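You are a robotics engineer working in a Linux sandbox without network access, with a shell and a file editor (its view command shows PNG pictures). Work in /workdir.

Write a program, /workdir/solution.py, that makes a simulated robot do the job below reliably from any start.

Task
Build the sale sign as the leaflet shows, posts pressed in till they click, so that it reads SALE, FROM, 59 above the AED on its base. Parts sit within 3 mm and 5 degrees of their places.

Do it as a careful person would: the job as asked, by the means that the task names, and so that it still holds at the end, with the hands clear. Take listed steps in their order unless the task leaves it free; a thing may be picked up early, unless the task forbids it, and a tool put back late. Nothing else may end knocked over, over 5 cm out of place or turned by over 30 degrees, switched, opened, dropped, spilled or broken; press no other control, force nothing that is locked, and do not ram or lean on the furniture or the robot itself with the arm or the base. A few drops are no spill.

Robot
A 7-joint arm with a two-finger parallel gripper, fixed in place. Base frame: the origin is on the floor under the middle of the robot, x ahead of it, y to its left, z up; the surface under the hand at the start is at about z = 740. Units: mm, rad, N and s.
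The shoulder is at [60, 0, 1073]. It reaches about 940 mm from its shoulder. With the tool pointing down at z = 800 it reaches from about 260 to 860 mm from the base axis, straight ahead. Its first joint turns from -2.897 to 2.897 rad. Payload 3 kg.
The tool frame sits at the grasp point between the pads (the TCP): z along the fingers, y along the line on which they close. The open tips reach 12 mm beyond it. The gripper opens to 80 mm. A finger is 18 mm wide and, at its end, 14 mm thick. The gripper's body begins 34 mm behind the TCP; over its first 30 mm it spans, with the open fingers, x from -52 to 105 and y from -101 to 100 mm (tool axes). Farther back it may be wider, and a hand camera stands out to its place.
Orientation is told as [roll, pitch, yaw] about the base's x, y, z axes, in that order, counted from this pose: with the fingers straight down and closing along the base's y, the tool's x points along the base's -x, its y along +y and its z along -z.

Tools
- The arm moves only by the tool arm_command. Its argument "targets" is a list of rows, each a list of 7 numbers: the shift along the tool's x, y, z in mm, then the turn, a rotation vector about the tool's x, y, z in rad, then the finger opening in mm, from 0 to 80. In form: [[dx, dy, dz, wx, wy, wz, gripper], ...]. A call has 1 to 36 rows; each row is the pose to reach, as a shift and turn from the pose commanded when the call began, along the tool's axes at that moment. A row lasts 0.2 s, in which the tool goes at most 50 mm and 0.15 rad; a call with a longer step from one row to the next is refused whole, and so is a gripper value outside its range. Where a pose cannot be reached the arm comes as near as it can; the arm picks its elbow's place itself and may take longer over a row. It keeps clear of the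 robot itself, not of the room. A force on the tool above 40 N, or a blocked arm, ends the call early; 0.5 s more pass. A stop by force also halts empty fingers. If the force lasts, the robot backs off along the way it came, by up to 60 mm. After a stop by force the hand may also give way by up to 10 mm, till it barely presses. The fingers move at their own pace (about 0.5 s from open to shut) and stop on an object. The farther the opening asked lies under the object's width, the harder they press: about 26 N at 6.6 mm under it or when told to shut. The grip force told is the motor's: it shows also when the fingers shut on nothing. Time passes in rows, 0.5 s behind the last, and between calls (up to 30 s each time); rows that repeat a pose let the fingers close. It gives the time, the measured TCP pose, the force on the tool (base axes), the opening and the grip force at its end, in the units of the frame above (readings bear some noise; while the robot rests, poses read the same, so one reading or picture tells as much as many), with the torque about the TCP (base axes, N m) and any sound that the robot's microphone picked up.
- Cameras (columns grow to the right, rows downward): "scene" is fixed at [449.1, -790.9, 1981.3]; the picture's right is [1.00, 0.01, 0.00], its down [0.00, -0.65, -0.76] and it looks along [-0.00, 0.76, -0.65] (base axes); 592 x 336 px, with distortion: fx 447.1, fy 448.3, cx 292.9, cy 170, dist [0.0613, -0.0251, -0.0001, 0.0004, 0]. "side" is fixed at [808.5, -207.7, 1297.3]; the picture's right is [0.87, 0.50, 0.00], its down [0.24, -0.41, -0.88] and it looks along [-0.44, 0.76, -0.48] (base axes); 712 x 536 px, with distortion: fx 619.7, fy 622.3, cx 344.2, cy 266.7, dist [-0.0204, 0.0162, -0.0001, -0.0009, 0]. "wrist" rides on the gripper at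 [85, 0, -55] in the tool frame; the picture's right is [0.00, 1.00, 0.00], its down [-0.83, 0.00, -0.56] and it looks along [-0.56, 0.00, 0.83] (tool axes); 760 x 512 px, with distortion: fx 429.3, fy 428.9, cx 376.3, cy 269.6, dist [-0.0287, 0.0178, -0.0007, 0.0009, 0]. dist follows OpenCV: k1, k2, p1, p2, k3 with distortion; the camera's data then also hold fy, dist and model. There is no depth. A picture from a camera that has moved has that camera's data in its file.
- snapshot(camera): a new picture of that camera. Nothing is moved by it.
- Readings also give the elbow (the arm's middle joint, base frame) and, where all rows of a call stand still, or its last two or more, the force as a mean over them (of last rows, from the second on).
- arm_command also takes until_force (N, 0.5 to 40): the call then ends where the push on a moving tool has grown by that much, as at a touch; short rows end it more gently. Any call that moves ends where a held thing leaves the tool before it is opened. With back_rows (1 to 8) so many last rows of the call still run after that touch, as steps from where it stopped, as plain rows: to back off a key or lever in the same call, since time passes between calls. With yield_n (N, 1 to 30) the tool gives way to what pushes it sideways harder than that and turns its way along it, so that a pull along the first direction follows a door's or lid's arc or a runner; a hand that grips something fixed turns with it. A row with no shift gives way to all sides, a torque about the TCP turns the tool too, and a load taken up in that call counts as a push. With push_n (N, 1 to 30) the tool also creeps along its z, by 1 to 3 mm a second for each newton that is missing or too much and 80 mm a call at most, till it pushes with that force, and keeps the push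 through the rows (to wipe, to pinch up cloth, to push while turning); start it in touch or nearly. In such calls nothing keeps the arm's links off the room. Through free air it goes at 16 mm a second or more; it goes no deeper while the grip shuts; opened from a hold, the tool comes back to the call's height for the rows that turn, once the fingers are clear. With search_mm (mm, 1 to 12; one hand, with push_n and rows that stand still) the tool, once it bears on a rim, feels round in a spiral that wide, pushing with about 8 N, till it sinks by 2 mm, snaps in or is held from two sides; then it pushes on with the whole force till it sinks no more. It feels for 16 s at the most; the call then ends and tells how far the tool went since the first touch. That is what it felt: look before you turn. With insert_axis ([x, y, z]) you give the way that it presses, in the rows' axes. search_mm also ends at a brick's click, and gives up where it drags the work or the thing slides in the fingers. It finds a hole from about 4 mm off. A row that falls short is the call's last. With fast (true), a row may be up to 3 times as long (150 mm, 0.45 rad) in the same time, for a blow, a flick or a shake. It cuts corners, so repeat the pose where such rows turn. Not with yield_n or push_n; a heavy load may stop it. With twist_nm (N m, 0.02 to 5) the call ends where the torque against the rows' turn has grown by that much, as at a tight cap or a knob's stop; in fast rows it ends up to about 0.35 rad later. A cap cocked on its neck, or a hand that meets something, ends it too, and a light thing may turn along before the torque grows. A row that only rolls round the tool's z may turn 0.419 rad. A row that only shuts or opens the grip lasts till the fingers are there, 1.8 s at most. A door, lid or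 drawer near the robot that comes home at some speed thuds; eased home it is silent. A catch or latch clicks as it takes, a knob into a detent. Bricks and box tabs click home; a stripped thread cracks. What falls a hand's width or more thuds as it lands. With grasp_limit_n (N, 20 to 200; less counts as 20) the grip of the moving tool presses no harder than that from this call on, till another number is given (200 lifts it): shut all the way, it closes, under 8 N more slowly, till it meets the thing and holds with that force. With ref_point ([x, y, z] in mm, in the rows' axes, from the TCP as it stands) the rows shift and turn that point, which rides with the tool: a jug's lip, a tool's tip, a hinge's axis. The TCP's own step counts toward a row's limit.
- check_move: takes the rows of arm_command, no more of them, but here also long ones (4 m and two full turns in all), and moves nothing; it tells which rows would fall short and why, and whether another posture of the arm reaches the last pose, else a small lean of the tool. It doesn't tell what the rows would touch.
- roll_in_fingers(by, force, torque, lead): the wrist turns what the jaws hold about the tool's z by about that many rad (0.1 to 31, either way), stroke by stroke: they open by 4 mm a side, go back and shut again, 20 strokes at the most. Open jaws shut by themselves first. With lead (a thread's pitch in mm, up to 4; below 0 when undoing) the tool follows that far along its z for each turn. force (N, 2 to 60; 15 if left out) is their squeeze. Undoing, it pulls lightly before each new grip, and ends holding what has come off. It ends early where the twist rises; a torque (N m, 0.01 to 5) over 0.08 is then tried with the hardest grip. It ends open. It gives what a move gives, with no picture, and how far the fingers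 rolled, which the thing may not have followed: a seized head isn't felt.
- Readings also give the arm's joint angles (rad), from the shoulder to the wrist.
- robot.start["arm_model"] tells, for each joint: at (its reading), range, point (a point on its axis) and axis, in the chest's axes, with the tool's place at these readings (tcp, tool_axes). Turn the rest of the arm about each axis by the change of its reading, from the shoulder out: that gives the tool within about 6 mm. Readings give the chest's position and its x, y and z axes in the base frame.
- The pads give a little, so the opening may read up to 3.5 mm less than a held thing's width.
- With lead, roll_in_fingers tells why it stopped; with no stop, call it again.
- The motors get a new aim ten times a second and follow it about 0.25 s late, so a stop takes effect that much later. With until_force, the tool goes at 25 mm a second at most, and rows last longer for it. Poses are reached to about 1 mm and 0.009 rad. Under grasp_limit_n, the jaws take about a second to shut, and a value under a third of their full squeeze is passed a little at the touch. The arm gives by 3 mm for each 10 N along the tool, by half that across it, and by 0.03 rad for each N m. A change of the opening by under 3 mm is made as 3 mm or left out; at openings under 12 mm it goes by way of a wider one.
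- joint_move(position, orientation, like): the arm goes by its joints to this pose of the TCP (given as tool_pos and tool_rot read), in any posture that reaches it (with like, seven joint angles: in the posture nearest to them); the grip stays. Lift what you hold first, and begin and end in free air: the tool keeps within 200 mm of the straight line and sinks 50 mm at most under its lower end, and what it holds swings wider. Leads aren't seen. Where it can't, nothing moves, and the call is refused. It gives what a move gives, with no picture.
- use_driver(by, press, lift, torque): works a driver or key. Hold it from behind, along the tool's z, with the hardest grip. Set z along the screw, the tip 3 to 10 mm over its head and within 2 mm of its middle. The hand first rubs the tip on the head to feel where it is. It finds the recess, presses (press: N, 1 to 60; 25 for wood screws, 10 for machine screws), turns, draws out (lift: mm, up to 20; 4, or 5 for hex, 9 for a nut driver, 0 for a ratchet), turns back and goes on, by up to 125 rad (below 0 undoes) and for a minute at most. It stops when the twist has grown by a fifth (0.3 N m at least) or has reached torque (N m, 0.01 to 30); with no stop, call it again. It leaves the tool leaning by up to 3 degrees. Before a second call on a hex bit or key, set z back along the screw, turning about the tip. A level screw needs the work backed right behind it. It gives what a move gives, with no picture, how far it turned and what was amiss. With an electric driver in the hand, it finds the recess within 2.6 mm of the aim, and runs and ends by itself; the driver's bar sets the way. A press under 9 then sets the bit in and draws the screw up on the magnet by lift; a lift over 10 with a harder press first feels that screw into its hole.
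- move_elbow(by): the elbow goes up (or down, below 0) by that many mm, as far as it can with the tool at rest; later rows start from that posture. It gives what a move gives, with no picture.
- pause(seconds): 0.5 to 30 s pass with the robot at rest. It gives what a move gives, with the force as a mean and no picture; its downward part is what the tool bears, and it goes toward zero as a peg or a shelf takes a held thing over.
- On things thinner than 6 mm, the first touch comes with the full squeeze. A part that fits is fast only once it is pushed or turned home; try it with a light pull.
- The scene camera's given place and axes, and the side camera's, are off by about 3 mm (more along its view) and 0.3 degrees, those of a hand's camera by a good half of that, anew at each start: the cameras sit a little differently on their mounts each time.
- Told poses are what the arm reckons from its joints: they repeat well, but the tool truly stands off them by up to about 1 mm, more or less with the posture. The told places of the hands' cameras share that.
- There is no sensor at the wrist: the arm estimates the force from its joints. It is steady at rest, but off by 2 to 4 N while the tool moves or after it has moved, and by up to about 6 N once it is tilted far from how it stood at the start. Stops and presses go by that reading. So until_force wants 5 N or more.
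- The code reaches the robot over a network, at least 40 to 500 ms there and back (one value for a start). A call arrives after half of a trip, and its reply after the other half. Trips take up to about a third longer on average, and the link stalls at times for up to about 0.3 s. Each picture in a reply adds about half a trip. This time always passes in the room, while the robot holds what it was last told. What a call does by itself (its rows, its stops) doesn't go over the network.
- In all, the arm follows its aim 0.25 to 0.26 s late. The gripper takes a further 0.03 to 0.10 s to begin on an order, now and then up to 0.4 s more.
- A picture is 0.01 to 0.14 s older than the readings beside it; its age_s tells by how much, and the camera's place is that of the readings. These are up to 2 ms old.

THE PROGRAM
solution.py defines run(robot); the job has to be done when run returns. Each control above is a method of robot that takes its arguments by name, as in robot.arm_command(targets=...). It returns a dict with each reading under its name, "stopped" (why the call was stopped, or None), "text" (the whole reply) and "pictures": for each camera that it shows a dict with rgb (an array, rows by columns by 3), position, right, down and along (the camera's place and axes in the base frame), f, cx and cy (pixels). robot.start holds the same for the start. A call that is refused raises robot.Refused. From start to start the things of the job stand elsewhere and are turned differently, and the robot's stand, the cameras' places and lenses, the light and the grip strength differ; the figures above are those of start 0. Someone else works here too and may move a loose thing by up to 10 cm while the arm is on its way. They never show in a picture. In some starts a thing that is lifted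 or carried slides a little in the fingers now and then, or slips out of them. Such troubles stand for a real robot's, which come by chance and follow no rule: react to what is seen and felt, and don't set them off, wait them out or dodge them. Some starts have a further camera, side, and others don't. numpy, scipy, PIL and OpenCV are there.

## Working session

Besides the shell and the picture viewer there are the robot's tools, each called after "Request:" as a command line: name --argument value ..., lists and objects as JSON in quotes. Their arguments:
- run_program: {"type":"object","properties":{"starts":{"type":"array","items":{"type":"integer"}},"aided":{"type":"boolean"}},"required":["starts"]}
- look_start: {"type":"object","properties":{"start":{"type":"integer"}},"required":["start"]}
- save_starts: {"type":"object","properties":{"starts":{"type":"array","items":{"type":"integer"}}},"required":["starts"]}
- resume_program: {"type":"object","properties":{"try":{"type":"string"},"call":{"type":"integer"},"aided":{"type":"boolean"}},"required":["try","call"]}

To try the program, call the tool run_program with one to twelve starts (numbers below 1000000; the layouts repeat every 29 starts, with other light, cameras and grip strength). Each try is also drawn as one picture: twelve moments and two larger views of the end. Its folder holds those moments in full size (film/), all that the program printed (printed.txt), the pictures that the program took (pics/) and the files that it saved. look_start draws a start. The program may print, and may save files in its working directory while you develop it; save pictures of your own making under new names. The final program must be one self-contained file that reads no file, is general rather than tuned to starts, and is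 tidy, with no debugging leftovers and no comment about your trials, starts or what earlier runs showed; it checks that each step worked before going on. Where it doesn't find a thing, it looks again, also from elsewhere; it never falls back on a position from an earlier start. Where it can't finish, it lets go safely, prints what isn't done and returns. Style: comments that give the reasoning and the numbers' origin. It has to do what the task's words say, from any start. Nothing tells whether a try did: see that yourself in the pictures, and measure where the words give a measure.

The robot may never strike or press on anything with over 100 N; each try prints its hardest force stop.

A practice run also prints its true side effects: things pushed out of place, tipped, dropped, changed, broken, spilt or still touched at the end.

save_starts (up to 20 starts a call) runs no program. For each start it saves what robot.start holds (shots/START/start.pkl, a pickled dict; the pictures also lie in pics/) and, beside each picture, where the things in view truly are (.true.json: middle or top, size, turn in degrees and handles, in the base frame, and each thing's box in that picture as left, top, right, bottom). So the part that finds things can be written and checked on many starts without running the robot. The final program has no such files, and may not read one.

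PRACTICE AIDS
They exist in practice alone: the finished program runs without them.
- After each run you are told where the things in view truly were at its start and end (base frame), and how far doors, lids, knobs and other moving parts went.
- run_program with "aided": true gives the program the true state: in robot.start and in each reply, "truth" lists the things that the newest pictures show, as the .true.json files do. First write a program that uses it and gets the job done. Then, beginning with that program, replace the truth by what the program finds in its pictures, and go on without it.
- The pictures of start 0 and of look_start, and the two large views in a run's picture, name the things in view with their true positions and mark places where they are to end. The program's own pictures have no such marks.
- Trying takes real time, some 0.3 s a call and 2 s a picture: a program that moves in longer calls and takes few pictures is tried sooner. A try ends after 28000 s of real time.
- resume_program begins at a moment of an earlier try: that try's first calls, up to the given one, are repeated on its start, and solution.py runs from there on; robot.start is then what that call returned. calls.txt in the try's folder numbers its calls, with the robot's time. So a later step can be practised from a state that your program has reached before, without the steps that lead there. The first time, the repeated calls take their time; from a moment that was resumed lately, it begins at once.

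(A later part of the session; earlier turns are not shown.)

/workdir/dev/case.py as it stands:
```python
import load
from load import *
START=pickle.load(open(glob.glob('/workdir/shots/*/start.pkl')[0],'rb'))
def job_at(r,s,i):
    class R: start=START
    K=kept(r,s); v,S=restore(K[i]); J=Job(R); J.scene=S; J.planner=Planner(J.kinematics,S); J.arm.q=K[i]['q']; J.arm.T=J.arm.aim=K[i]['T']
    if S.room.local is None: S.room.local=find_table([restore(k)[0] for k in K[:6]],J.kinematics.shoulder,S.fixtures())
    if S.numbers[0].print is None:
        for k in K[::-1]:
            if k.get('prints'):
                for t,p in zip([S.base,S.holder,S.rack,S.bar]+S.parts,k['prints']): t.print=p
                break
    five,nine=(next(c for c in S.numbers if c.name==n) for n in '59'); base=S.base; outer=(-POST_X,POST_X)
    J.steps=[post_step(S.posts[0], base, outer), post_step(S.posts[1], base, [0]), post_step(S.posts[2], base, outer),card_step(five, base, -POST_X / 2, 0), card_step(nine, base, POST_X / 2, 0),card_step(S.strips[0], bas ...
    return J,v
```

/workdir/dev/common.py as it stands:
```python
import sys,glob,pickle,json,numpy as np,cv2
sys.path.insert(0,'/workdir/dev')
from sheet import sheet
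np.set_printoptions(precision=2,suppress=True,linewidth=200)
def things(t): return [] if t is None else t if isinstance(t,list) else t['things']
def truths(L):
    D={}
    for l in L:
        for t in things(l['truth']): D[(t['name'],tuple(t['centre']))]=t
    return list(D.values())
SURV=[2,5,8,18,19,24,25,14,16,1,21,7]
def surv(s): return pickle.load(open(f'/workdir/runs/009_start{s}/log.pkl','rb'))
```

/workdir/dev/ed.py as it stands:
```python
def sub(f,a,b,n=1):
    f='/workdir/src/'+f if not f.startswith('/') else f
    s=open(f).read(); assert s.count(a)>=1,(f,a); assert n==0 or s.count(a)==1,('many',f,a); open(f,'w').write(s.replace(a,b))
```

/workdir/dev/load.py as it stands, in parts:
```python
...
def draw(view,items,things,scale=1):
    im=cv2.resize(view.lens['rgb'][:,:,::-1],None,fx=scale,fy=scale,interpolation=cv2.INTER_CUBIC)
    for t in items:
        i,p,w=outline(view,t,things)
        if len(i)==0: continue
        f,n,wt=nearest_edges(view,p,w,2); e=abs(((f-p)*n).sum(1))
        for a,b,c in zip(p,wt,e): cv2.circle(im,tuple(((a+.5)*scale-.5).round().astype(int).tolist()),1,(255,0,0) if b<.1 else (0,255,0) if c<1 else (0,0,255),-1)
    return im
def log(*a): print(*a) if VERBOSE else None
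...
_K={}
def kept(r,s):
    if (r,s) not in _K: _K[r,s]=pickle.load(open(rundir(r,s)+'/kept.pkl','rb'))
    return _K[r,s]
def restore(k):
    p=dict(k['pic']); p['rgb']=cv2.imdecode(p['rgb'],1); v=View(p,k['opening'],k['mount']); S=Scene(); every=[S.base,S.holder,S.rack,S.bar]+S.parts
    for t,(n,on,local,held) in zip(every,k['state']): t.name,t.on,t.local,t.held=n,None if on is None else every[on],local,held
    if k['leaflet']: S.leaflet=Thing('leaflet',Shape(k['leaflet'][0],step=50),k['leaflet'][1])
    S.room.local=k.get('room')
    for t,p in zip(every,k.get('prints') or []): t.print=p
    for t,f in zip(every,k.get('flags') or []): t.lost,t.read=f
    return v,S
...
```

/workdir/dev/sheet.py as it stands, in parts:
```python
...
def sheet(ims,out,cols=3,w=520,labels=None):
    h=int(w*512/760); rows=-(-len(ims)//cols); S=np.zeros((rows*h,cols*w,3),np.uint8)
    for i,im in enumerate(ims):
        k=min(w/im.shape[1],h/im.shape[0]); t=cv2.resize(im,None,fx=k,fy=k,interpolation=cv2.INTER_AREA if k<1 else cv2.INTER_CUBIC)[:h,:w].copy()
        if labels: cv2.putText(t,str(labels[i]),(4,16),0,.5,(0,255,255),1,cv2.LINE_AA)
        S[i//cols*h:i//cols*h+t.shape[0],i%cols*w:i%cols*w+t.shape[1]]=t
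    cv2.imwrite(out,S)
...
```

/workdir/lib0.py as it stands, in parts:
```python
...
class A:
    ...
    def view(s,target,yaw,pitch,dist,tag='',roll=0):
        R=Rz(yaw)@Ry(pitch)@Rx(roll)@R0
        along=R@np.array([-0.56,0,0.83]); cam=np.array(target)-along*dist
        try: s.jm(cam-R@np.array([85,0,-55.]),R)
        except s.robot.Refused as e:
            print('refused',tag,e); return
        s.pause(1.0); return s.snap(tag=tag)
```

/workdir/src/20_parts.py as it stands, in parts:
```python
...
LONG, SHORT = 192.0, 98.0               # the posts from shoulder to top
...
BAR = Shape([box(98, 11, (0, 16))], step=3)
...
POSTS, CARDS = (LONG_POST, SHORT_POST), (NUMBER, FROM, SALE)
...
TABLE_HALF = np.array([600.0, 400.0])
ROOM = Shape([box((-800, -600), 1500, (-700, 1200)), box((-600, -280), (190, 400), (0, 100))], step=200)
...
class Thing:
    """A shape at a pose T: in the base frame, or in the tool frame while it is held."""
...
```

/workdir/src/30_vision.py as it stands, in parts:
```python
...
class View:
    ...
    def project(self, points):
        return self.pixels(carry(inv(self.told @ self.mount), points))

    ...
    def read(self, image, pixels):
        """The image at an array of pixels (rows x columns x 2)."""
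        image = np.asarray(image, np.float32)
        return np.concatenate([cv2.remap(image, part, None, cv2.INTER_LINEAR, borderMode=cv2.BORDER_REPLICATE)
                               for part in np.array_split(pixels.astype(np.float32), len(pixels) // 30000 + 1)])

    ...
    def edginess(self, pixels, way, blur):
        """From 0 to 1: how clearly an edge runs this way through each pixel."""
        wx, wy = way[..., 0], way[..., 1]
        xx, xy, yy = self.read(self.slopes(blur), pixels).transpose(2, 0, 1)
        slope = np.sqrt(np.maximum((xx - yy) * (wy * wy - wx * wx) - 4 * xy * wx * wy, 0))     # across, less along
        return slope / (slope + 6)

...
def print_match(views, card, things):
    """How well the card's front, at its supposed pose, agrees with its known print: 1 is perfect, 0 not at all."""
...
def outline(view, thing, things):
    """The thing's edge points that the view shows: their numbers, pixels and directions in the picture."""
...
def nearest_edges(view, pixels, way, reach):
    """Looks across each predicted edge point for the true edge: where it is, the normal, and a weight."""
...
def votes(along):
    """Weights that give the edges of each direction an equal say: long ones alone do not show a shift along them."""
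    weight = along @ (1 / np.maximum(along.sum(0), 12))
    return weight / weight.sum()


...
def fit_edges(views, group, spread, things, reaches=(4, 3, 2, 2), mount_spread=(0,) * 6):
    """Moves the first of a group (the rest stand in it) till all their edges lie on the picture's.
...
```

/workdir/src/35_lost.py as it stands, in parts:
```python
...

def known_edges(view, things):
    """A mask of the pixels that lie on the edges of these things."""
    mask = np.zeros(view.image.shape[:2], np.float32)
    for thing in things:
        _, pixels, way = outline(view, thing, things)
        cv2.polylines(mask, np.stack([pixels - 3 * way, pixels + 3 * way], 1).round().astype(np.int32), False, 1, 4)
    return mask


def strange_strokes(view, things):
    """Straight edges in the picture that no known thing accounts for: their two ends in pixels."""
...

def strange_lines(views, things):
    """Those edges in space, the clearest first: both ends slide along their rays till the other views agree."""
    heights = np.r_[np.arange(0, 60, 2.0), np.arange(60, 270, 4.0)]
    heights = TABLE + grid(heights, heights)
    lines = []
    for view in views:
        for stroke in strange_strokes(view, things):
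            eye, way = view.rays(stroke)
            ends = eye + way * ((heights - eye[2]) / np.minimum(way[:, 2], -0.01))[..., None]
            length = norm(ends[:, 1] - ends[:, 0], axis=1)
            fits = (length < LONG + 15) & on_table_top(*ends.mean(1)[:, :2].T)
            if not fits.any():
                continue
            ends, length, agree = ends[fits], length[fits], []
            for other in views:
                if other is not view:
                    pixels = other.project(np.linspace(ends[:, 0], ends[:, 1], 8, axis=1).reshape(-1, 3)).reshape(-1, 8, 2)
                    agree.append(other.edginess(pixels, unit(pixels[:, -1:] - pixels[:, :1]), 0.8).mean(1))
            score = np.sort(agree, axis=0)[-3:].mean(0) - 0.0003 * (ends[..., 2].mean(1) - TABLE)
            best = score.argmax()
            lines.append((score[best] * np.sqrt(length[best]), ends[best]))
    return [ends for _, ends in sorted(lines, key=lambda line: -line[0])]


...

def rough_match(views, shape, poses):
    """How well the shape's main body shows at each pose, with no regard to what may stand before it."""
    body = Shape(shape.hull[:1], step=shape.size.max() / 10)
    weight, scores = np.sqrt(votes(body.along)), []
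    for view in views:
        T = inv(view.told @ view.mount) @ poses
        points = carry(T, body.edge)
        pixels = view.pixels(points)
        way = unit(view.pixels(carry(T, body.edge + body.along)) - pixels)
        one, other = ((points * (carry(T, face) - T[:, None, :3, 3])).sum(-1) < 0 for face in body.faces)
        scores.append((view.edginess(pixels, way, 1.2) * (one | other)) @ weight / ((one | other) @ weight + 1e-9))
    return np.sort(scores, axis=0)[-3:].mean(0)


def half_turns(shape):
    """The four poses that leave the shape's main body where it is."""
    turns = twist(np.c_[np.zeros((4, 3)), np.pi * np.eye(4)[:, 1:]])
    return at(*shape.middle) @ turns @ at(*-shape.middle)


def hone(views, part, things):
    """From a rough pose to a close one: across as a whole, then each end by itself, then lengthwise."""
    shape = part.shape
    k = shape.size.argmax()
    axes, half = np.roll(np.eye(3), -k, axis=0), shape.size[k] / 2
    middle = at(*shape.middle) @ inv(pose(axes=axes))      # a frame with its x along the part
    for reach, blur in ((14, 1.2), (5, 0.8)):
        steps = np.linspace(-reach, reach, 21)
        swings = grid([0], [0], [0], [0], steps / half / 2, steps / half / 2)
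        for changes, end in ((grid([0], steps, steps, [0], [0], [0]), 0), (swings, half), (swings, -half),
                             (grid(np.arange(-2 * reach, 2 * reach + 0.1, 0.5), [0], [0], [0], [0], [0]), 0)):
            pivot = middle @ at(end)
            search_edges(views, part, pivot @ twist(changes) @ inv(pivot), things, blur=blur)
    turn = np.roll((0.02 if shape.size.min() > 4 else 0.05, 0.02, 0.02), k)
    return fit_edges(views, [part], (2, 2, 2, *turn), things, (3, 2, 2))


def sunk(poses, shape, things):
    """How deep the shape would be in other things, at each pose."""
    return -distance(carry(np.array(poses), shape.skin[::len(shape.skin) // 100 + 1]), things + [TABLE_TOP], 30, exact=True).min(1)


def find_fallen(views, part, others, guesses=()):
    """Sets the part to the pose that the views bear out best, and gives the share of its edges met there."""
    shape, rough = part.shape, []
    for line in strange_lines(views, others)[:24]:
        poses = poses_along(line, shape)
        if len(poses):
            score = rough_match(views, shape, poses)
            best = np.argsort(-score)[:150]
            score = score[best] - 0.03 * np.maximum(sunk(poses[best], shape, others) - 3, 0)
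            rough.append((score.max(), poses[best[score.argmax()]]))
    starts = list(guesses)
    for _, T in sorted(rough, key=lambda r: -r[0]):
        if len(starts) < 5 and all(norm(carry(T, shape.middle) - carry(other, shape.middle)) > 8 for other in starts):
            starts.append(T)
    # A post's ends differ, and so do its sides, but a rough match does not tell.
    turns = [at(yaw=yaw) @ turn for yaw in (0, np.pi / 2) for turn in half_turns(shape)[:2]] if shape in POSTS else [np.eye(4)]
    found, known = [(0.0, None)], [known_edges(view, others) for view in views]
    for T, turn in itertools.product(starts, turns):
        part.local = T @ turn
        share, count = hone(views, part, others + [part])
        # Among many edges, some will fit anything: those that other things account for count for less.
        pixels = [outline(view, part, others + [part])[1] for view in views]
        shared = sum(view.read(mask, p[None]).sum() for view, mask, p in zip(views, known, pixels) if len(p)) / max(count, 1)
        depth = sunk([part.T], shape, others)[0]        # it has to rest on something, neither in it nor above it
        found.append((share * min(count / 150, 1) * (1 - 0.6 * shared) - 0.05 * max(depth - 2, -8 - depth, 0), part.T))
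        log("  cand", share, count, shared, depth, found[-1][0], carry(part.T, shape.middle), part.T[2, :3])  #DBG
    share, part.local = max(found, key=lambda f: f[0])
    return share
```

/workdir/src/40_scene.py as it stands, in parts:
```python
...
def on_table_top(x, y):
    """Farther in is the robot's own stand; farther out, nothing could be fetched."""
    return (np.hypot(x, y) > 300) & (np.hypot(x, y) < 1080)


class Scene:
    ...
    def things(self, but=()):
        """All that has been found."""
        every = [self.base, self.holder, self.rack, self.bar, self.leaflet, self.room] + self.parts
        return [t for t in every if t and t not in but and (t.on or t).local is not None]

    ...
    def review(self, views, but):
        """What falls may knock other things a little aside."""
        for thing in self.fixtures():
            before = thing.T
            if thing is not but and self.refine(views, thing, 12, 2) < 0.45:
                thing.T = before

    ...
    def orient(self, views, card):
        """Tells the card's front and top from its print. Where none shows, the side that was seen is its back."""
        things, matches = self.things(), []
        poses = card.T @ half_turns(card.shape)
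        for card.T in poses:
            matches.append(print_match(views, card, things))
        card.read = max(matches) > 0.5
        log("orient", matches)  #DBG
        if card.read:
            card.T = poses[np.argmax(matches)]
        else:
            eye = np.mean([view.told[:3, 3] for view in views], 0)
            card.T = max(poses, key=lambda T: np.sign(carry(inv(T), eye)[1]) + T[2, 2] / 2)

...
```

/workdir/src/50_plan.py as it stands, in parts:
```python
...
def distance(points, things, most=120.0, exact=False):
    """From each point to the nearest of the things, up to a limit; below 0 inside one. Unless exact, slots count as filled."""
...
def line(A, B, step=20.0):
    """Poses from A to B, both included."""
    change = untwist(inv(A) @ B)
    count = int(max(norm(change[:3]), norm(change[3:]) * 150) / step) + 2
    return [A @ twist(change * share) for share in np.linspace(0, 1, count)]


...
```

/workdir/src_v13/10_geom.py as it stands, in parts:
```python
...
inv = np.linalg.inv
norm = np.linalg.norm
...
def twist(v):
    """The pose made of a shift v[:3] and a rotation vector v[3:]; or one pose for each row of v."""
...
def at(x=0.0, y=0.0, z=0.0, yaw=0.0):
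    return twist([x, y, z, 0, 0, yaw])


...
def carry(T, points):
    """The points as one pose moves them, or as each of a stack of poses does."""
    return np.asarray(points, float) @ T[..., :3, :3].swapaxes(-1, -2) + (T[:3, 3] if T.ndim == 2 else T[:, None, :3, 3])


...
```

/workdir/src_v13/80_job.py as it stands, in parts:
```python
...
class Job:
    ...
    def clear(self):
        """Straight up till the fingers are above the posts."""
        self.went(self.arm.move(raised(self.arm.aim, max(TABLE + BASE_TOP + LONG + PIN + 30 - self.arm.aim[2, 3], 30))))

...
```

```bash
cd /workdir/dev && cat load.py; cat > t_s.py <<'E'
from load import *
r,s=int(sys.argv[1]),int(sys.argv[2]); idx=eval(sys.argv[3]); p=sys.argv[4]
K=kept(r,s); views=[restore(K[i])[0] for i in idx]; S=restore(K[idx[-1]])[1]
part=S.posts[int(p[1])] if p[0]=='p' else next(c for c in S.parts+[S.bar] if c.name==p)
part.on=None; part.local=None; part.held=False
S.review(views,part)
ims=[]
for v in views:
    im=np.ascontiguousarray(v.lens['rgb'].copy())
    for e in strange_strokes(v,S.things()): cv2.line(im,tuple(e[0].astype(int).tolist()),tuple(e[1].astype(int).tolist()),(255,0,255),1)
    ims.append(im)
L=strange_lines(views,S.things())
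for n,l in enumerate(L[:24]):
    print(n,l.round(0).ravel())
    for v,im in zip(views,ims):
        e=v.project(l); cv2.line(im,tuple(e[0].astype(int).tolist()),tuple(e[1].astype(int).tolist()),(0,255,0),1)
sheet(ims,'/workdir/v/sheet.png',3,620,idx)
E
python t_s.py 25 7 "(30,31,32)" p2
```

```text
from common import *
import time
for f in sorted(glob.glob('/workdir/src/*.py')): exec(compile(open(f).read(),f,'exec'))
def true_pose(T,name,k=0):
    t=[t for t in T if t['name']==name][k]; return at(*t['centre'][:2],TABLE,np.radians(t['yaw']))
def true_fixtures(T):
    return dict(base=true_pose(T,'sign base'),bar=true_pose(T,'black top bar'),holder=true_pose(T,'short post')@at(60),rack=true_pose(T,'red word strip')@at(-10,62.5))
def err(A,B,sym=False):
    d=inv(A)@B; y=np.degrees(yaw_of(d))
    if sym: y=(y+90)%180-90
    return np.r_[d[:2,3],y].round(1)
def draw(view,items,things,scale=1):
    im=cv2.resize(view.lens['rgb'][:,:,::-1],None,fx=scale,fy=scale,interpolation=cv2.INTER_CUBIC)
    for t in items:
        i,p,w=outline(view,t,things)
        if len(i)==0: continue
        f,n,wt=nearest_edges(view,p,w,2); e=abs(((f-p)*n).sum(1))
        for a,b,c in zip(p,wt,e): cv2.circle(im,tuple(((a+.5)*scale-.5).round().astype(int).tolist()),1,(255,0,0) if b<.1 else (0,255,0) if c<1 else (0,0,255),-1)
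    return im
def log(*a): print(*a) if VERBOSE else None
VERBOSE=False
def odd(r): pass
def keep(*a): pass
def compare(*a): pass
def rundir(r,s): return glob.glob(f'/workdir/runs/{r:03d}_start{s}')[0]
_K={}
def kept(r,s):
    if (r,s) not in _K: _K[r,s]=pickle.load(open(rundir(r,s)+'/kept.pkl','rb'))
    return _K[r,s]
def restore(k):
    p=dict(k['pic']); p['rgb']=cv2.imdecode(p['rgb'],1); v=View(p,k['opening'],k['mount']); S=Scene(); every=[S.base,S.holder,S.rack,S.bar]+S.parts
    for t,(n,on,local,held) in zip(every,k['state']): t.name,t.on,t.local,t.held=n,None if on is None else every[on],local,held
    if k['leaflet']: S.leaflet=Thing('leaflet',Shape(k['leaflet'][0],step=50),k['leaflet'][1])
    S.room.local=k.get('room')
    for t,p in zip(every,k.get('prints') or []): t.print=p
    for t,f in zip(every,k.get('flags') or []): t.lost,t.read=f
    return v,S
def mishap(*a): pass
def true_of(*a): pass
0 [519. 340. 752. 422. 177. 754.]
1 [526. 336. 760. 431. 182. 768.]
2 [526. 337. 760. 432. 171. 744.]
3 [423. 177. 752. 521. 342. 750.]
4 [427. 177. 760. 524. 338. 756.]
5 [817. 274. 752. 641. 344. 742.]
6 [440. 206. 752. 519. 340. 754.]
7 [520. 345. 748. 420. 179. 764.]
8 [457. 230. 762. 521. 338. 762.]
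9 [791. 464. 740. 683. 564. 740.]
10 [430. 170. 746. 489. 270. 746.]
11 [486. 271. 764. 427. 171. 762.]
12 [480. 279. 760. 421. 179. 762.]
13 [800. 284. 780. 648. 344. 780.]
14 [771. 305. 740. 657. 350. 740.]
15 [704. 184. 774. 593. 321. 756.]
16 [745. 305. 774. 652. 343. 774.]
17 [525. 338. 778. 472. 248. 776.]
18 [751. 302. 740. 679. 329. 740.]
19 [526. 337. 762. 490. 277. 760.]
20 [470. 251. 784. 433. 188. 784.]
21 [668. 228. 836. 558. 351. 836.]
22 [734. 310. 776. 661. 339. 776.]
23 [435. 473. 778. 395. 435. 892.]
```

View /workdir/v/sheet.png

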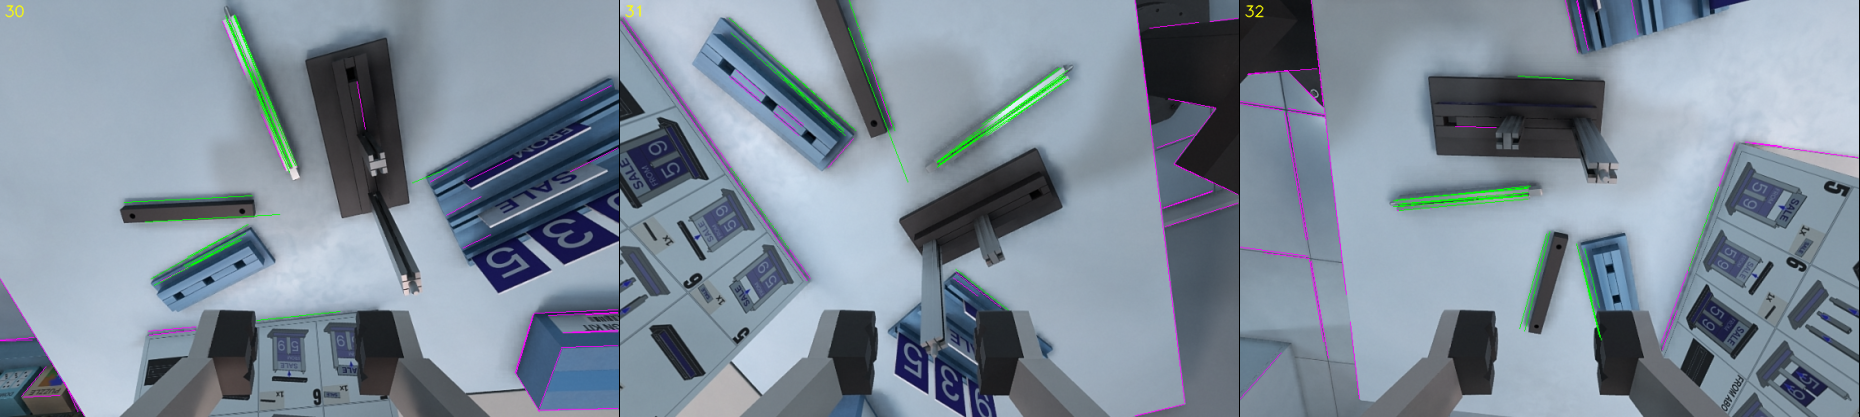

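```bash
cd /workdir/dev && nproc && free -g | head -2 && cat > mk_cases.py <<'E'
from load import *
import load,re,os
NM={'first long post':'long post','second long post':'long post','short post':'short post','5':'five','9':'nine','FROM':'red word','SALE':'white word','top bar':'top bar'}
out=[]
for d in sorted(glob.glob('/workdir/runs/0*_start*')):
    r,s=map(int,re.match(r'.*/(\d+)_start(\d+)',d).groups())
    if r<13 or not os.path.exists(d+'/log.txt') or not os.path.exists(d+'/kept.pkl'): continue
    L=open(d+'/log.txt').read().split('\n'); name=None; seen={}
    if not any(' search ' in l for l in L): continue
    K=kept(r,s)
    for l in L:
        m=re.match(r'\s*\d+ #(\d+) search (.*) \[',l)
        if m: name=m.group(2); first=int(m.group(1)); nth=0
        m=re.match(r'\s*\d+ #(\d+) found (\d+) ',l)
        if m and name:
            i,n=int(m.group(1)),int(m.group(2)); idx=tuple(range(i-n+1,i+1)); nth+=1
            if n>3 or nth>2: continue
            S=restore(K[i])[1]; others=[t for t in S.things() if t.name!=name and NM.get(t.name)==NM[name]]
            tr=[x for j in range(first,min(i+4,len(K))) for x in K[j]['truth'] or [] if NM[name] in x['name'] and j>first and (j<=i)]
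            tr=[x for x in tr if all(norm(carry(t.T,(t.shape.low+t.shape.high)/2)-x['centre'])>8 for t in others)]
            if not tr: continue
            c=np.array(tr[-1]['centre']); key=(name,tuple((c/25).round()),nth)
            if key in seen: continue
            seen[key]=1; out.append((r,s,idx,name,nth,c.tolist(),tr[-1]['tilt']))
    load._K.clear()
pickle.dump(out,open('cases.pkl','wb')); print(len(out)); 
import collections; print(collections.Counter((o[3],o[4]) for o in out))
E
python mk_cases.py
```

```text
2
               total        used        free      shared  buff/cache   available
Mem:               3           0           3           0           0           3
256
Counter({('SALE', 1): 34, ('SALE', 2): 34, ('9', 1): 22, ('9', 2): 22, ('5', 1): 21, ('5', 2): 20, ('FROM', 1): 18, ('FROM', 2): 17, ('top bar', 1): 16, ('top bar', 2): 16, ('second long post', 1): 9, ('second long post', 2): 7, ('first long post', 1): 6, ('short post', 1): 5, ('first long post', 2): 5, ('short post', 2): 4})
```

```bash
cd /workdir/dev && mkdir -p /workdir/cases && cat > mk2.py <<'E'
from load import *
import load
C=pickle.load(open('cases.pkl','rb')); last=None
for n,c in enumerate(C):
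    if (c[0],c[1])!=last: load._K.clear(); last=(c[0],c[1])
    K=kept(c[0],c[1]); pickle.dump((c,[K[i] for i in c[2]]),open(f'/workdir/cases/{n:03d}.pkl','wb'))
E
python mk2.py; du -sh ../cases; cat > t_f.py <<'E'
import os; os.environ['OMP_NUM_THREADS']=os.environ['OPENBLAS_NUM_THREADS']='1'
import load
from load import *
import multiprocessing as mp
cv2.setNumThreads(1)
def get(n):
    c,K=pickle.load(open(f'/workdir/cases/{n:03d}.pkl','rb')); views=[restore(k)[0] for k in K]; S=restore(K[-1])[1]
    part=next(p for p in S.parts+[S.bar] if p.name==c[3]); last=part.T
    part.on=None; part.local=None; part.held=False
    S.review(views,part); return c,views,S,part,last
def one(n):
    try: c,views,S,part,last=get(n)
    except Exception as e: return n,None
    t=time.time(); sh=find_fallen(views,part,S.things())
    e=np.nan if part.local is None else norm(carry(part.T,(part.shape.low+part.shape.high)/2)-c[5])
    return n,(c[:5],sh,e,time.time()-t,part.local)
if __name__=='__main__':
    C=pickle.load(open('cases.pkl','rb')); sel=eval(sys.argv[2]) if len(sys.argv)>2 else [n for n,c in enumerate(C) if c[4]==1]
    with mp.Pool(2) as P: R=dict(P.map(one,sel,1))
    pickle.dump(R,open(f'/tmp/f_{sys.argv[1]}.pkl','wb'))
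    R={n:r for n,r in R.items() if r}
    good=[n for n,r in R.items() if r[2]<6 and r[1]>=0.4]; weak=[n for n,r in R.items() if r[2]<6 and r[1]<0.4]; false=[n for n,r in R.items() if not r[2]<6 and r[1]>=0.4]; miss=[n for n,r in R.items() if not r[2]<6 and r[1]<0.4]
    print(len(R),'good',len(good),'weak',weak,'false',[(n,round(R[n][2])) for n in false],'miss',miss,'t',np.mean([r[3] for r in R.values()]))
E
timeout 570 python t_f.py old
```

```text
404M	../cases
131 good 119 weak [246] false [(4, 13), (10, 9), (23, 11), (31, 8), (230, 7)] miss [16, 94, 96, 137, 205, 220] t 3.118465500023529
```

```bash
cd /workdir/dev && cat > e.py <<'E'
from ed import sub
f='35_lost.py'
sub(f,'''def rough_match(views, shape, poses):
    """How well the shape's main body shows at each pose, with no regard to what may stand before it."""''','''def rough_match(views, known, shape, poses):
    """How well the shape's main body shows at each pose, with no regard to what may stand before it."""''')
sub(f,'''    for view in views:
        T = inv(view.told @ view.mount) @ poses''','''    for view, mask in zip(views, known):
        T = inv(view.told @ view.mount) @ poses''')
sub(f,'''        scores.append((view.edginess(pixels, way, 1.2) * (one | other)) @ weight / ((one | other) @ weight + 1e-9))''',
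'''        shown = view.edginess(pixels, way, 1.2) * (1 - SHARED * view.read(mask, pixels))
        scores.append((shown * (one | other)) @ weight / ((one | other) @ weight + 1e-9))''')
sub(f,'''def known_edges(view, things):''','''SHARED = 0.6        # among many edges, some will fit anything: those of known things count for this much less


def known_edges(view, things):''')
sub(f,'''    shape, rough = part.shape, []
''','''    shape, rough, starts = part.shape, [], []
    known = [known_edges(view, others) for view in views]
''')
sub(f,'rough_match(views, shape, poses)\n','rough_match(views, known, shape, poses)\n')
sub(f,'''    starts = list(guesses)
    for _, T in sorted(rough, key=lambda r: -r[0]):
        if len(starts) < 5 and all(norm(carry(T, shape.middle) - carry(other, shape.middle)) > 8 for other in starts):
            starts.append(T)
    # A post's ends differ, and so do its sides, but a rough match does not tell.
    turns = [at(yaw=yaw) @ turn for yaw in (0, np.pi / 2) for turn in half_turns(shape)[:2]] if shape in POSTS else [np.eye(4)]
    found, known = [(0.0, None)], [known_edges(view, others) for view in views]
    for T, turn in itertools.product(starts, turns):
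''','''    for T in [*guesses, *(T for _, T in sorted(rough, key=lambda r: -r[0]))]:
        if sunk([T], shape, others)[0] > -20 and all(norm(carry(T, shape.middle) - carry(S, shape.middle)) > 8 for S in starts):
            starts.append(T)
    # A rough match does not tell a post's ends apart, nor the sides of a post or of the bar.
    turns, found = [np.eye(4)], [(0.0, None)]
    if shape in POSTS:
        turns = [at(yaw=yaw) @ turn for yaw in (0, np.pi / 2) for turn in half_turns(shape)[:2]]
    elif shape is BAR:
        turns.append(at(*shape.middle) @ twist([0, 0, 0, np.pi / 2, 0, 0]) @ at(*-shape.middle))
    for T, turn in itertools.product(starts[:7], turns):
''')
sub(f,'''        # Among many edges, some will fit anything: those that other things account for count for less.
''','')
sub(f,'(1 - 0.6 * shared)','(1 - SHARED * shared)')
E
python e.py && timeout 570 python t_f.py new
```

```text
131 good 113 weak [246] false [(2, 310), (4, 13), (10, 251), (23, 148), (31, 8), (41, 223), (96, 329), (106, 390), (108, 368), (113, 378), (135, 189), (161, 9), (205, 254), (206, 350), (222, 283), (230, 7)] miss [16] t 3.473500732247156
```

```bash
cd /workdir/dev && cat > t_g.py <<'E'
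from t_f import *
load.VERBOSE=len(sys.argv)>2
ims=[]
for n in eval(sys.argv[1]):
    c,views,S,part,last=get(n); sh=find_fallen(views,part,S.things()); print(n,c[:5],np.round(c[5]),c[6],'->',round(sh,2),part.local is not None and carry(part.T,part.shape.middle).round(0))
    for p in (np.array(c[5]),carry(part.T,part.shape.middle)):
        v=views[0] if abs(views[0].project(p[None])[0]-(380,220)).max()<300 else views[1]
        q=np.clip(v.project(p[None])[0].astype(int),0,v.size)*2; im=np.pad(draw(v,[part],S.things(),2),((300,300),(300,300),(0,0)))
        ims.append(im[q[1]:q[1]+600,q[0]:q[0]+600])
sheet(ims,'/workdir/v/sheet.png',6,300,[n for n in eval(sys.argv[1]) for _ in (0,1)])
E
python t_g.py "[2,10,23,41,96,106,108,113,135,205,206,222]"
```

```text
2 (19, 1, (56, 57, 58), '5', 1) [176. 654. 798.] 2 -> 0.65 [389. 879. 791.]
10 (19, 8, (78, 79, 80), '9', 1) [422. 521. 824.] 0 -> 0.47 [604. 688. 779.]
23 (22, 20, (44, 45, 46), 'FROM', 1) [317. 537. 782.] 0 -> 0.72 [221. 643. 744.]
41 (22, 22, (87, 88, 89), 'SALE', 1) [ 82. 653. 773.] 0 -> 0.6 [-91. 517. 743.]
96 (23, 13, (150, 151, 152), 'SALE', 1) [298. 581. 773.] 0 -> 0.43 [591. 729. 773.]
106 (23, 14, (65, 66, 67), 'FROM', 1) [278. 608. 768.] 0 -> 0.81 [414. 974. 770.]
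108 (23, 14, (78, 79, 80), 'FROM', 1) [168. 729. 768.] 0 -> 0.67 [443. 974. 751.]
113 (23, 14, (142, 143, 144), 'SALE', 1) [178. 711. 773.] 0 -> 0.63 [446. 977. 749.]
135 (23, 15, (157, 158, 159), 'FROM', 1) [128. 542. 768.] 0 -> 0.57 [ 72. 368. 815.]
205 (25, 13, (37, 38, 39), '5', 1) [429. 459. 803.] 14 -> 0.42 [211. 346. 741.]
206 (25, 16, (29, 30, 31), '5', 1) [289. 661. 790.] 0 -> 0.62 [ 312. 1008.  825.]
222 (25, 18, (109, 110, 111), 'SALE', 1) [ 505. -473.  816.] 90 -> 0.61 [ 376. -225.  773.]
```

View /workdir/v/sheet.png

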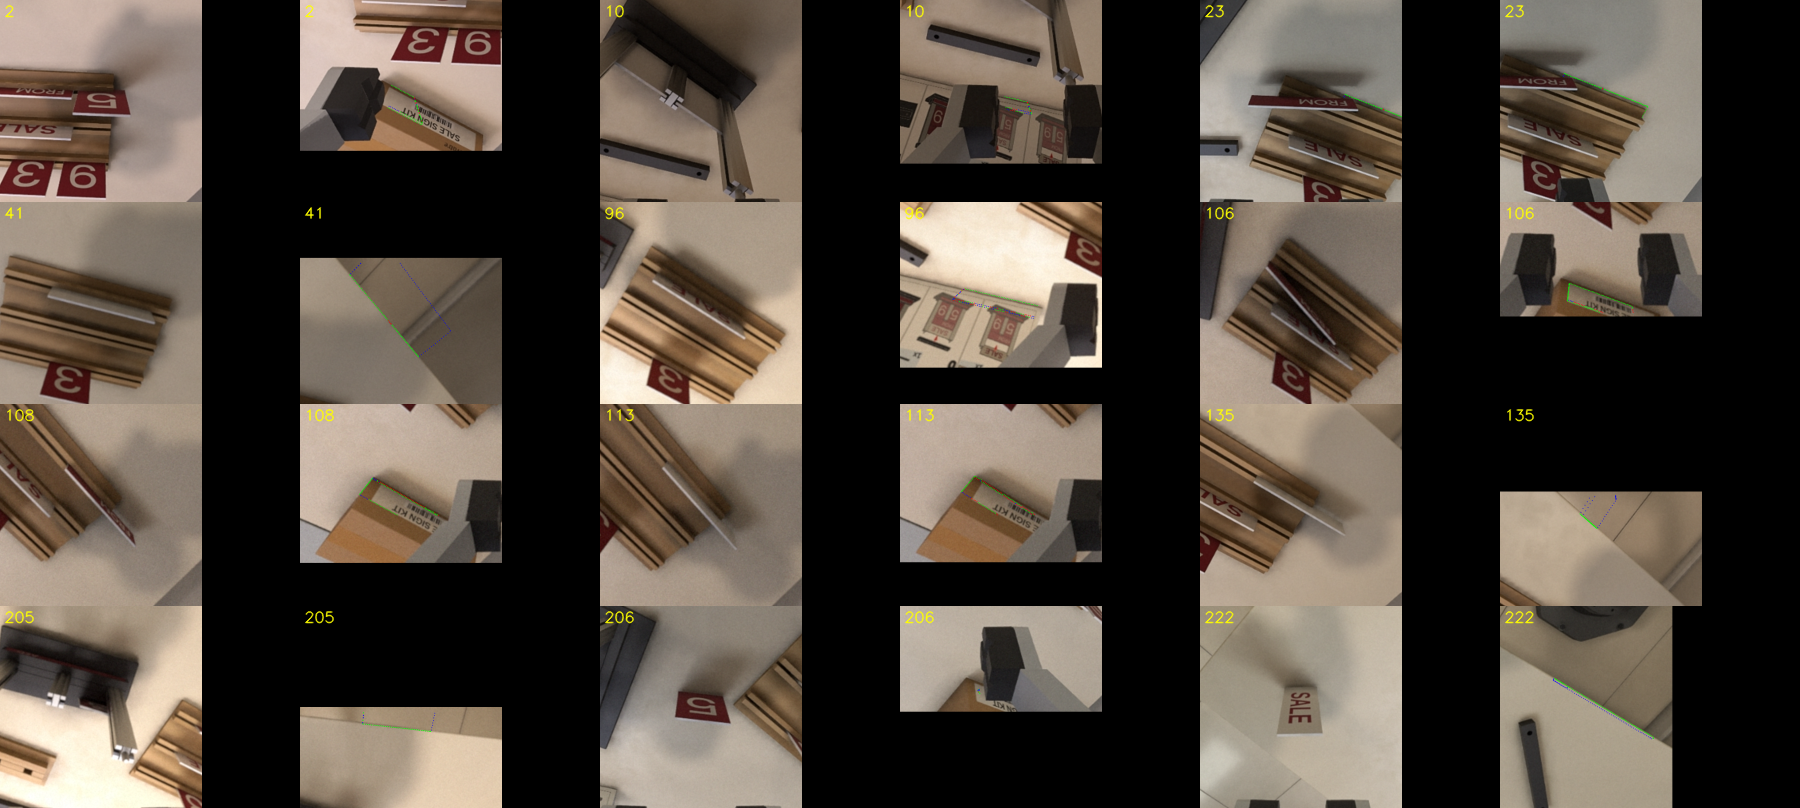

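```bash
cd /workdir/dev && cat > mk2.py <<'E'
from case import *
import load
C=pickle.load(open('cases.pkl','rb')); last=None
for n,c in enumerate(C):
    if (c[0],c[1])!=last:
        load._K.clear(); last=(c[0],c[1]); J,_=job_at(c[0],c[1],c[2][-1]); S=J.scene
        prints=[t.print for t in [S.base,S.holder,S.rack,S.bar]+S.parts]
    K=kept(c[0],c[1]); pickle.dump((c,[dict(K[i],room=S.room.local,prints=prints) for i in c[2]]),open(f'/workdir/cases/{n:03d}.pkl','wb'))
E
python mk2.py; cat > e.py <<'E'
from ed import sub
f='35_lost.py'
sub(f,'''            fits = (length < LONG + 15) & on_table_top(*ends.mean(1)[:, :2].T)
''','''            fits = (length < LONG + 15) & in_the_open(ends.mean(1), things)
''')
sub(f,'''def strange_lines(views, things):''','''def in_the_open(points, things):
    """Which points lie over the table, off its rim, and clear of the leaflet, the wall and the carton."""
    room = next(t for t in things if t.shape is ROOM)
    return ((abs(carry(inv(room.T), points)[:, :2]) < TABLE_HALF - 10).all(1)
            & (distance(points, [t for t in things if t.name in ("leaflet", "room")]) > 6))


def strange_lines(views, things):''')
sub(f,'''def find_fallen(views''','''def borne_out(view, known, part, things):
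    """The share of the part's edges that the view shows where they should be."""
    index, pixels, way = outline(view, part, things)
    if not len(index):
        return 0.0
    found, normal, weight = nearest_edges(view, pixels, way, 2)
    met = np.minimum(weight * 4, 1) * (abs(((found - pixels) * normal).sum(1)) < 1) * (1 - SHARED * view.read(known, pixels[None])[0])
    return met @ votes(part.shape.along[index]) * min(len(index) / 80, 1)


def print_matches(views, card, things):
    """How well the card's print shows at each of its half turns."""
    turned = [Thing(card.name, card.shape, T) for T in card.T @ half_turns(card.shape)]
    return [print_match(views, other, [t for t in things if t is not card], card.print) for other in turned]


def find_fallen(views''')
sub(f,'''        share, count = hone(views, part, others + [part])
        pixels = [outline(view, part, others + [part])[1] for view in views]
        shared = sum(view.read(mask, p[None]).sum() for view, mask, p in zip(views, known, pixels) if len(p)) / max(count, 1)
        depth = sunk([part.T], shape, others)[0]        # it has to rest on something, neither in it nor above it
        found.append((share * min(count / 150, 1) * (1 - SHARED * shared) - 0.05 * max(depth - 2, -8 - depth, 0), part.T))
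        log("  cand", share, count, shared, depth, found[-1][0], carry(part.T, shape.middle), part.T[2, :3])  #DBG
''','''        hone(views, part, others + [part])
        share = np.mean(sorted(borne_out(view, mask, part, others + [part]) for view, mask in zip(views, known))[-2:])
        printed = max(print_matches(views, part, others)) if shape in CARDS else 0
        depth = sunk([part.T], shape, others)[0]        # it has to rest on something, neither in it nor above it
        found.append((share + max(printed - 0.4, 0) - 0.05 * max(depth - 2, -8 - depth, 0), part.T))
        log("  cand", share, printed, depth, found[-1][0], carry(part.T, shape.middle), part.T[2, :3])  #DBG
''')
sub(f,'    return fit_edges(views, [part], (2, 2, 2, *turn), things, (3, 2, 2))','    fit_edges(views, [part], (2, 2, 2, *turn), things, (3, 2, 2))')
sub(f,'''    turned = [Thing(card.name, card.shape, T) for T in card.T @ half_turns(card.shape)]
    return [print_match(views, other, [t for t in things if t is not card], card.print) for other in turned]
''','''    start, matches = card.T, []
    for card.T in start @ half_turns(card.shape):
        matches.append(print_match(views, card, things))
    card.T = start
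    return matches
''')
sub('40_scene.py','''        things, matches = self.things(), []
        poses = card.T @ half_turns(card.shape)
        for card.T in poses:
            matches.append(print_match(views, card, things))
''','''        poses, matches = card.T @ half_turns(card.shape), print_matches(views, card, self.things())
''')
E
python e.py && timeout 500 python t_f.py new
```

```text
131 good 120 weak [16] false [(4, 13), (10, 251), (31, 8), (41, 10), (96, 10), (108, 6), (161, 9), (230, 7), (246, 12)] miss [205] t 4.001454429772064
```

```bash
cd /workdir/dev && python t_g.py "[205,10,16]" v | cut -c1-150; python t_g.py "[4,10,31,41,96,108,161,230,246,205,16]"; python -c "
import pickle,numpy as np
R=pickle.load(open('/tmp/f_new.pkl','rb')); print(np.sort([round(r[1],2) for r in R.values() if r and r[2]<6])[:30])"
```

```text
  cand 0.5081233110250104 0.0 8.522613651519237 0.18199262844904857 [399.84 793.89 785.49] [-0.28 -0.4  -0.87]
  cand 0.3215811921679905 0.0 2.7935229987709818 0.28190504222944146 [417.6  635.02 786.13] [-0.25  0.89 -0.39]
  cand 0.19681772152540555 0.0 15.78164557935122 -0.49226455744215547 [704.87 538.38 758.18] [ 0.81  0.58 -0.11]
  cand 0.23813972176856785 0.0 7.868599004803059 -0.0552902284715851 [727.62 565.14 756.86] [ 0.33 -0.93 -0.14]
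  cand 0.2969934119620853 0.0 -8.974596581204791 0.24826358290184575 [593.66 412.11 804.43] [ 0.   -0.27  0.96]
  cand 0.10274973398363739 0.043188190631222305 13.618988006082986 -0.4781996663205119 [410.69 749.18 780.71] [-0.14 -0.06  0.99]
  cand 0.23928851654676814 0.0 23.079353016880987 -0.8146791342972812 [416.15 641.24 753.23] [0.06 0.75 0.66]
205 (25, 13, (37, 38, 39), '5', 1) [429. 459. 803.] 14 -> 0.28 [418. 635. 786.]
  cand 0.3652347582283425 0.0 0.1369867543695591 0.3652347582283425 [580.84 722.26 779.21] [0.81 0.55 0.2 ]
  cand 0.5196303444780515 0.0 -6.877094379869391 0.5196303444780515 [603.54 688.06 779.05] [0.86 0.51 0.03]
  cand 0.29682457568048015 0.0 2.9228427018293814 0.25068244058901107 [419.26 515.24 823.46] [-0.04 -0.11 -0.99]
  cand 0.36518135475342683 0.0 2.9349618831618045 0.3184332605953366 [426.15 499.44 832.42] [-0.98 -0.18 -0.06]
  cand 0.3927463861296696 0.0 2.907450949438271 0.34737383865775606 [420.61 521.44 831.99] [-0.99 -0.14  0.1 ]
  cand 0.28197464049406923 0.0 -4.949030728847902 0.28197464049406923 [566.92 539.53 794.92] [ 0.93  0.33 -0.15]
  cand 0.4161767301536129 0.04373714719782196 2.8988230965537696 0.37123557532592444 [451.   472.71 845.82] [ 0.93 -0.37  0.  ]
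10 (19, 8, (78, 79, 80), '9', 1) [422. 521. 824.] 0 -> 0.52 [604. 688. 779.]
  cand 0.23465830357544398 0 7.535776589842271 -0.0421305259166696 [549.46 443.19 745.89] [ 0.01 -1.   -0.08]
  cand 0.21990085010457272 0 7.426877919315416 -0.05144304586119808 [543.74 456.29 745.4 ] [0.01 1.   0.08]
  cand 0.1982930675838691 0 8.08980600394682 -0.10619723261347186 [534.35 451.11 747.2 ] [-1.   -0.   -0.09]
  cand 0.2434809142407554 0 10.591098117218735 -0.18607399162018134 [545.17 440.28 747.3 ] [-0.99 -0.03  0.15]
  cand 0.23573997012570874 0 10.477103060879585 -0.18811518291827056 [549.56 443.32 744.6 ] [ 0.01 -0.99  0.14]
  cand 0.3063033397981212 0 4.877892953540709 0.16240869212108575 [549.19 443.46 748.34] [ 0.  1. -0.]
  cand 0.15995144867466654 0 0.11100089263743484 0.15995144867466654 [535.93 439.84 770.23] [-1.    0.01 -0.09]
  cand 0.30983478221352445 0 7.543060802554578 0.03268174208579555 [543.48 435.34 750.02] [-1.   -0.    0.03]
  cand 0.3706132840762233 0 -12.112728862666472 0.16497684094289966 [611.27 325.65 830.24] [-0.01  0.   -1.  ]
  cand 0.44521662142583107 0 5.082921589441298 0.29107054195376614 [611.59 325.34 820.21] [-0.   -0.01  1.  ]
  cand 0.29614624511546406 0 -12.295424539773762 0.08137501812677594 [610.94 331.27 830.45] [ 0.01  0.   -1.  ]
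  cand 0.3015015425450632 0 4.650329411603366 0.16898507196489487 [612.01 329.04 828.86] [0.03 0.   1.  ]
  cand 0.3410623248723282 0 6.861163596442111 0.09800414505022262 [674.99 305.27 767.37] [ 0.    1.   -0.05]
  cand 0.22630714402789015 0 6.910020698453877 -0.019193890894803722 [661.76 315.48 762.98] [-0.   -1.   -0.08]
  cand 0.1877620135640878 0 5.520083939369329 0.011757816595621362 [665.7  317.82 776.43] [0.98 0.01 0.2 ]
  cand 0.2508640246964289 0 0.8402579080861869 0.2508640246964289 [658.65 315.49 787.46] [ 1.   -0.    0.03]
  cand 0.19233834290341079 0 6.280934991469621 -0.02170840667007029 [691.94 263.99 759.83] [0.02 1.   0.02]
  cand 0.32586953337132507 0 6.473019089892887 0.10221857887668073 [691.86 263.95 761.13] [ 0.01 -1.   -0.01]
  cand 0.20985715632965624 0 6.655292372025542 -0.022907462271620882 [691.03 264.02 760.07] [ 1.    0.01 -0.05]
  cand 0.31931935010292567 0 5.106115872839268 0.16401355646096225 [696.26 270.21 758.35] [1.   0.01 0.01]
  cand 0.20276217072804437 0 6.676415309327126 -0.031058594738311962 [657.89 289.78 755.3 ] [-1.    0.    0.06]
  cand 0.10592279537343462 0 18.695795515531472 -0.728866980403139 [660.75 283.85 747.11] [-0.96 -0.02  0.28]
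  cand 0.04499999731779099 0 28.949182344917062 -1.3024591199280622 [673.55 306.4  726.94] [ 0.02  0.98 -0.19]
  cand 0.09422424194365739 0 5.677907925792738 -0.08967115434597953 [667.72 297.7  753.78] [-0.   -0.98  0.18]
  cand 0.1283478217544561 0 6.792455570284119 -0.11127495675974985 [452.76 297.61 759.89] [ 0.   -0.99 -0.13]
  cand 0.08937000086101199 0 5.104310983700202 -0.06584554832399814 [443.07 312.06 761.81] [0.01 1.   0.08]
  cand 0.22965337973747307 0 6.965195404992073 -0.01860639051213059 [443.56 293.28 760.06] [-1.   -0.01 -0.09]
  cand 0.2158443685563643 0 6.700274182544263 -0.019169340570848847 [434.95 306.05 761.88] [-1.    0.01  0.04]
16 (21, 9, (19, 20, 21), 'short post', 1) [613. 326. 809.] 0 -> 0.29 [612. 325. 820.]
4 (19, 1, (69, 70, 71), '5', 1) [475. 393. 824.] 0 -> 0.64 [462. 390. 824.]
10 (19, 8, (78, 79, 80), '9', 1) [422. 521. 824.] 0 -> 0.52 [604. 688. 779.]
31 (22, 21, (34, 35, 36), 'second long post', 1) [649. 493. 851.] 0 -> 0.51 [644. 494. 854.]
41 (22, 22, (87, 88, 89), 'SALE', 1) [ 82. 653. 773.] 0 -> 0.62 [ 84. 662. 774.]
96 (23, 13, (150, 151, 152), 'SALE', 1) [298. 581. 773.] 0 -> 0.53 [305. 586. 778.]
108 (23, 14, (78, 79, 80), 'FROM', 1) [168. 729. 768.] 0 -> 0.65 [162. 728. 766.]
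161 (23, 16, (197, 198, 199), 'SALE', 1) [ 56. 650. 773.] 0 -> 0.55 [ 65. 651. 774.]
230 (25, 21, (57, 58, 59), '9', 1) [475. 656. 749.] 93 -> 1.11 [472. 655. 743.]
246 (25, 26, (14, 15, 16), 'first long post', 1) [636. 348. 862.] 0 -> 0.43 [637. 348. 853.]
205 (25, 13, (37, 38, 39), '5', 1) [429. 459. 803.] 14 -> 0.28 [418. 635. 786.]
16 (21, 9, (19, 20, 21), 'short post', 1) [613. 326. 809.] 0 -> 0.29 [612. 325. 820.]
[0.29 0.48 0.54 0.55 0.61 0.62 0.62 0.63 0.67 0.67 0.67 0.68 0.68 0.69
 0.7  0.7  0.7  0.7  0.71 0.71 0.71 0.72 0.74 0.74 0.74 0.74 0.76 0.76
 0.77 0.77]
```

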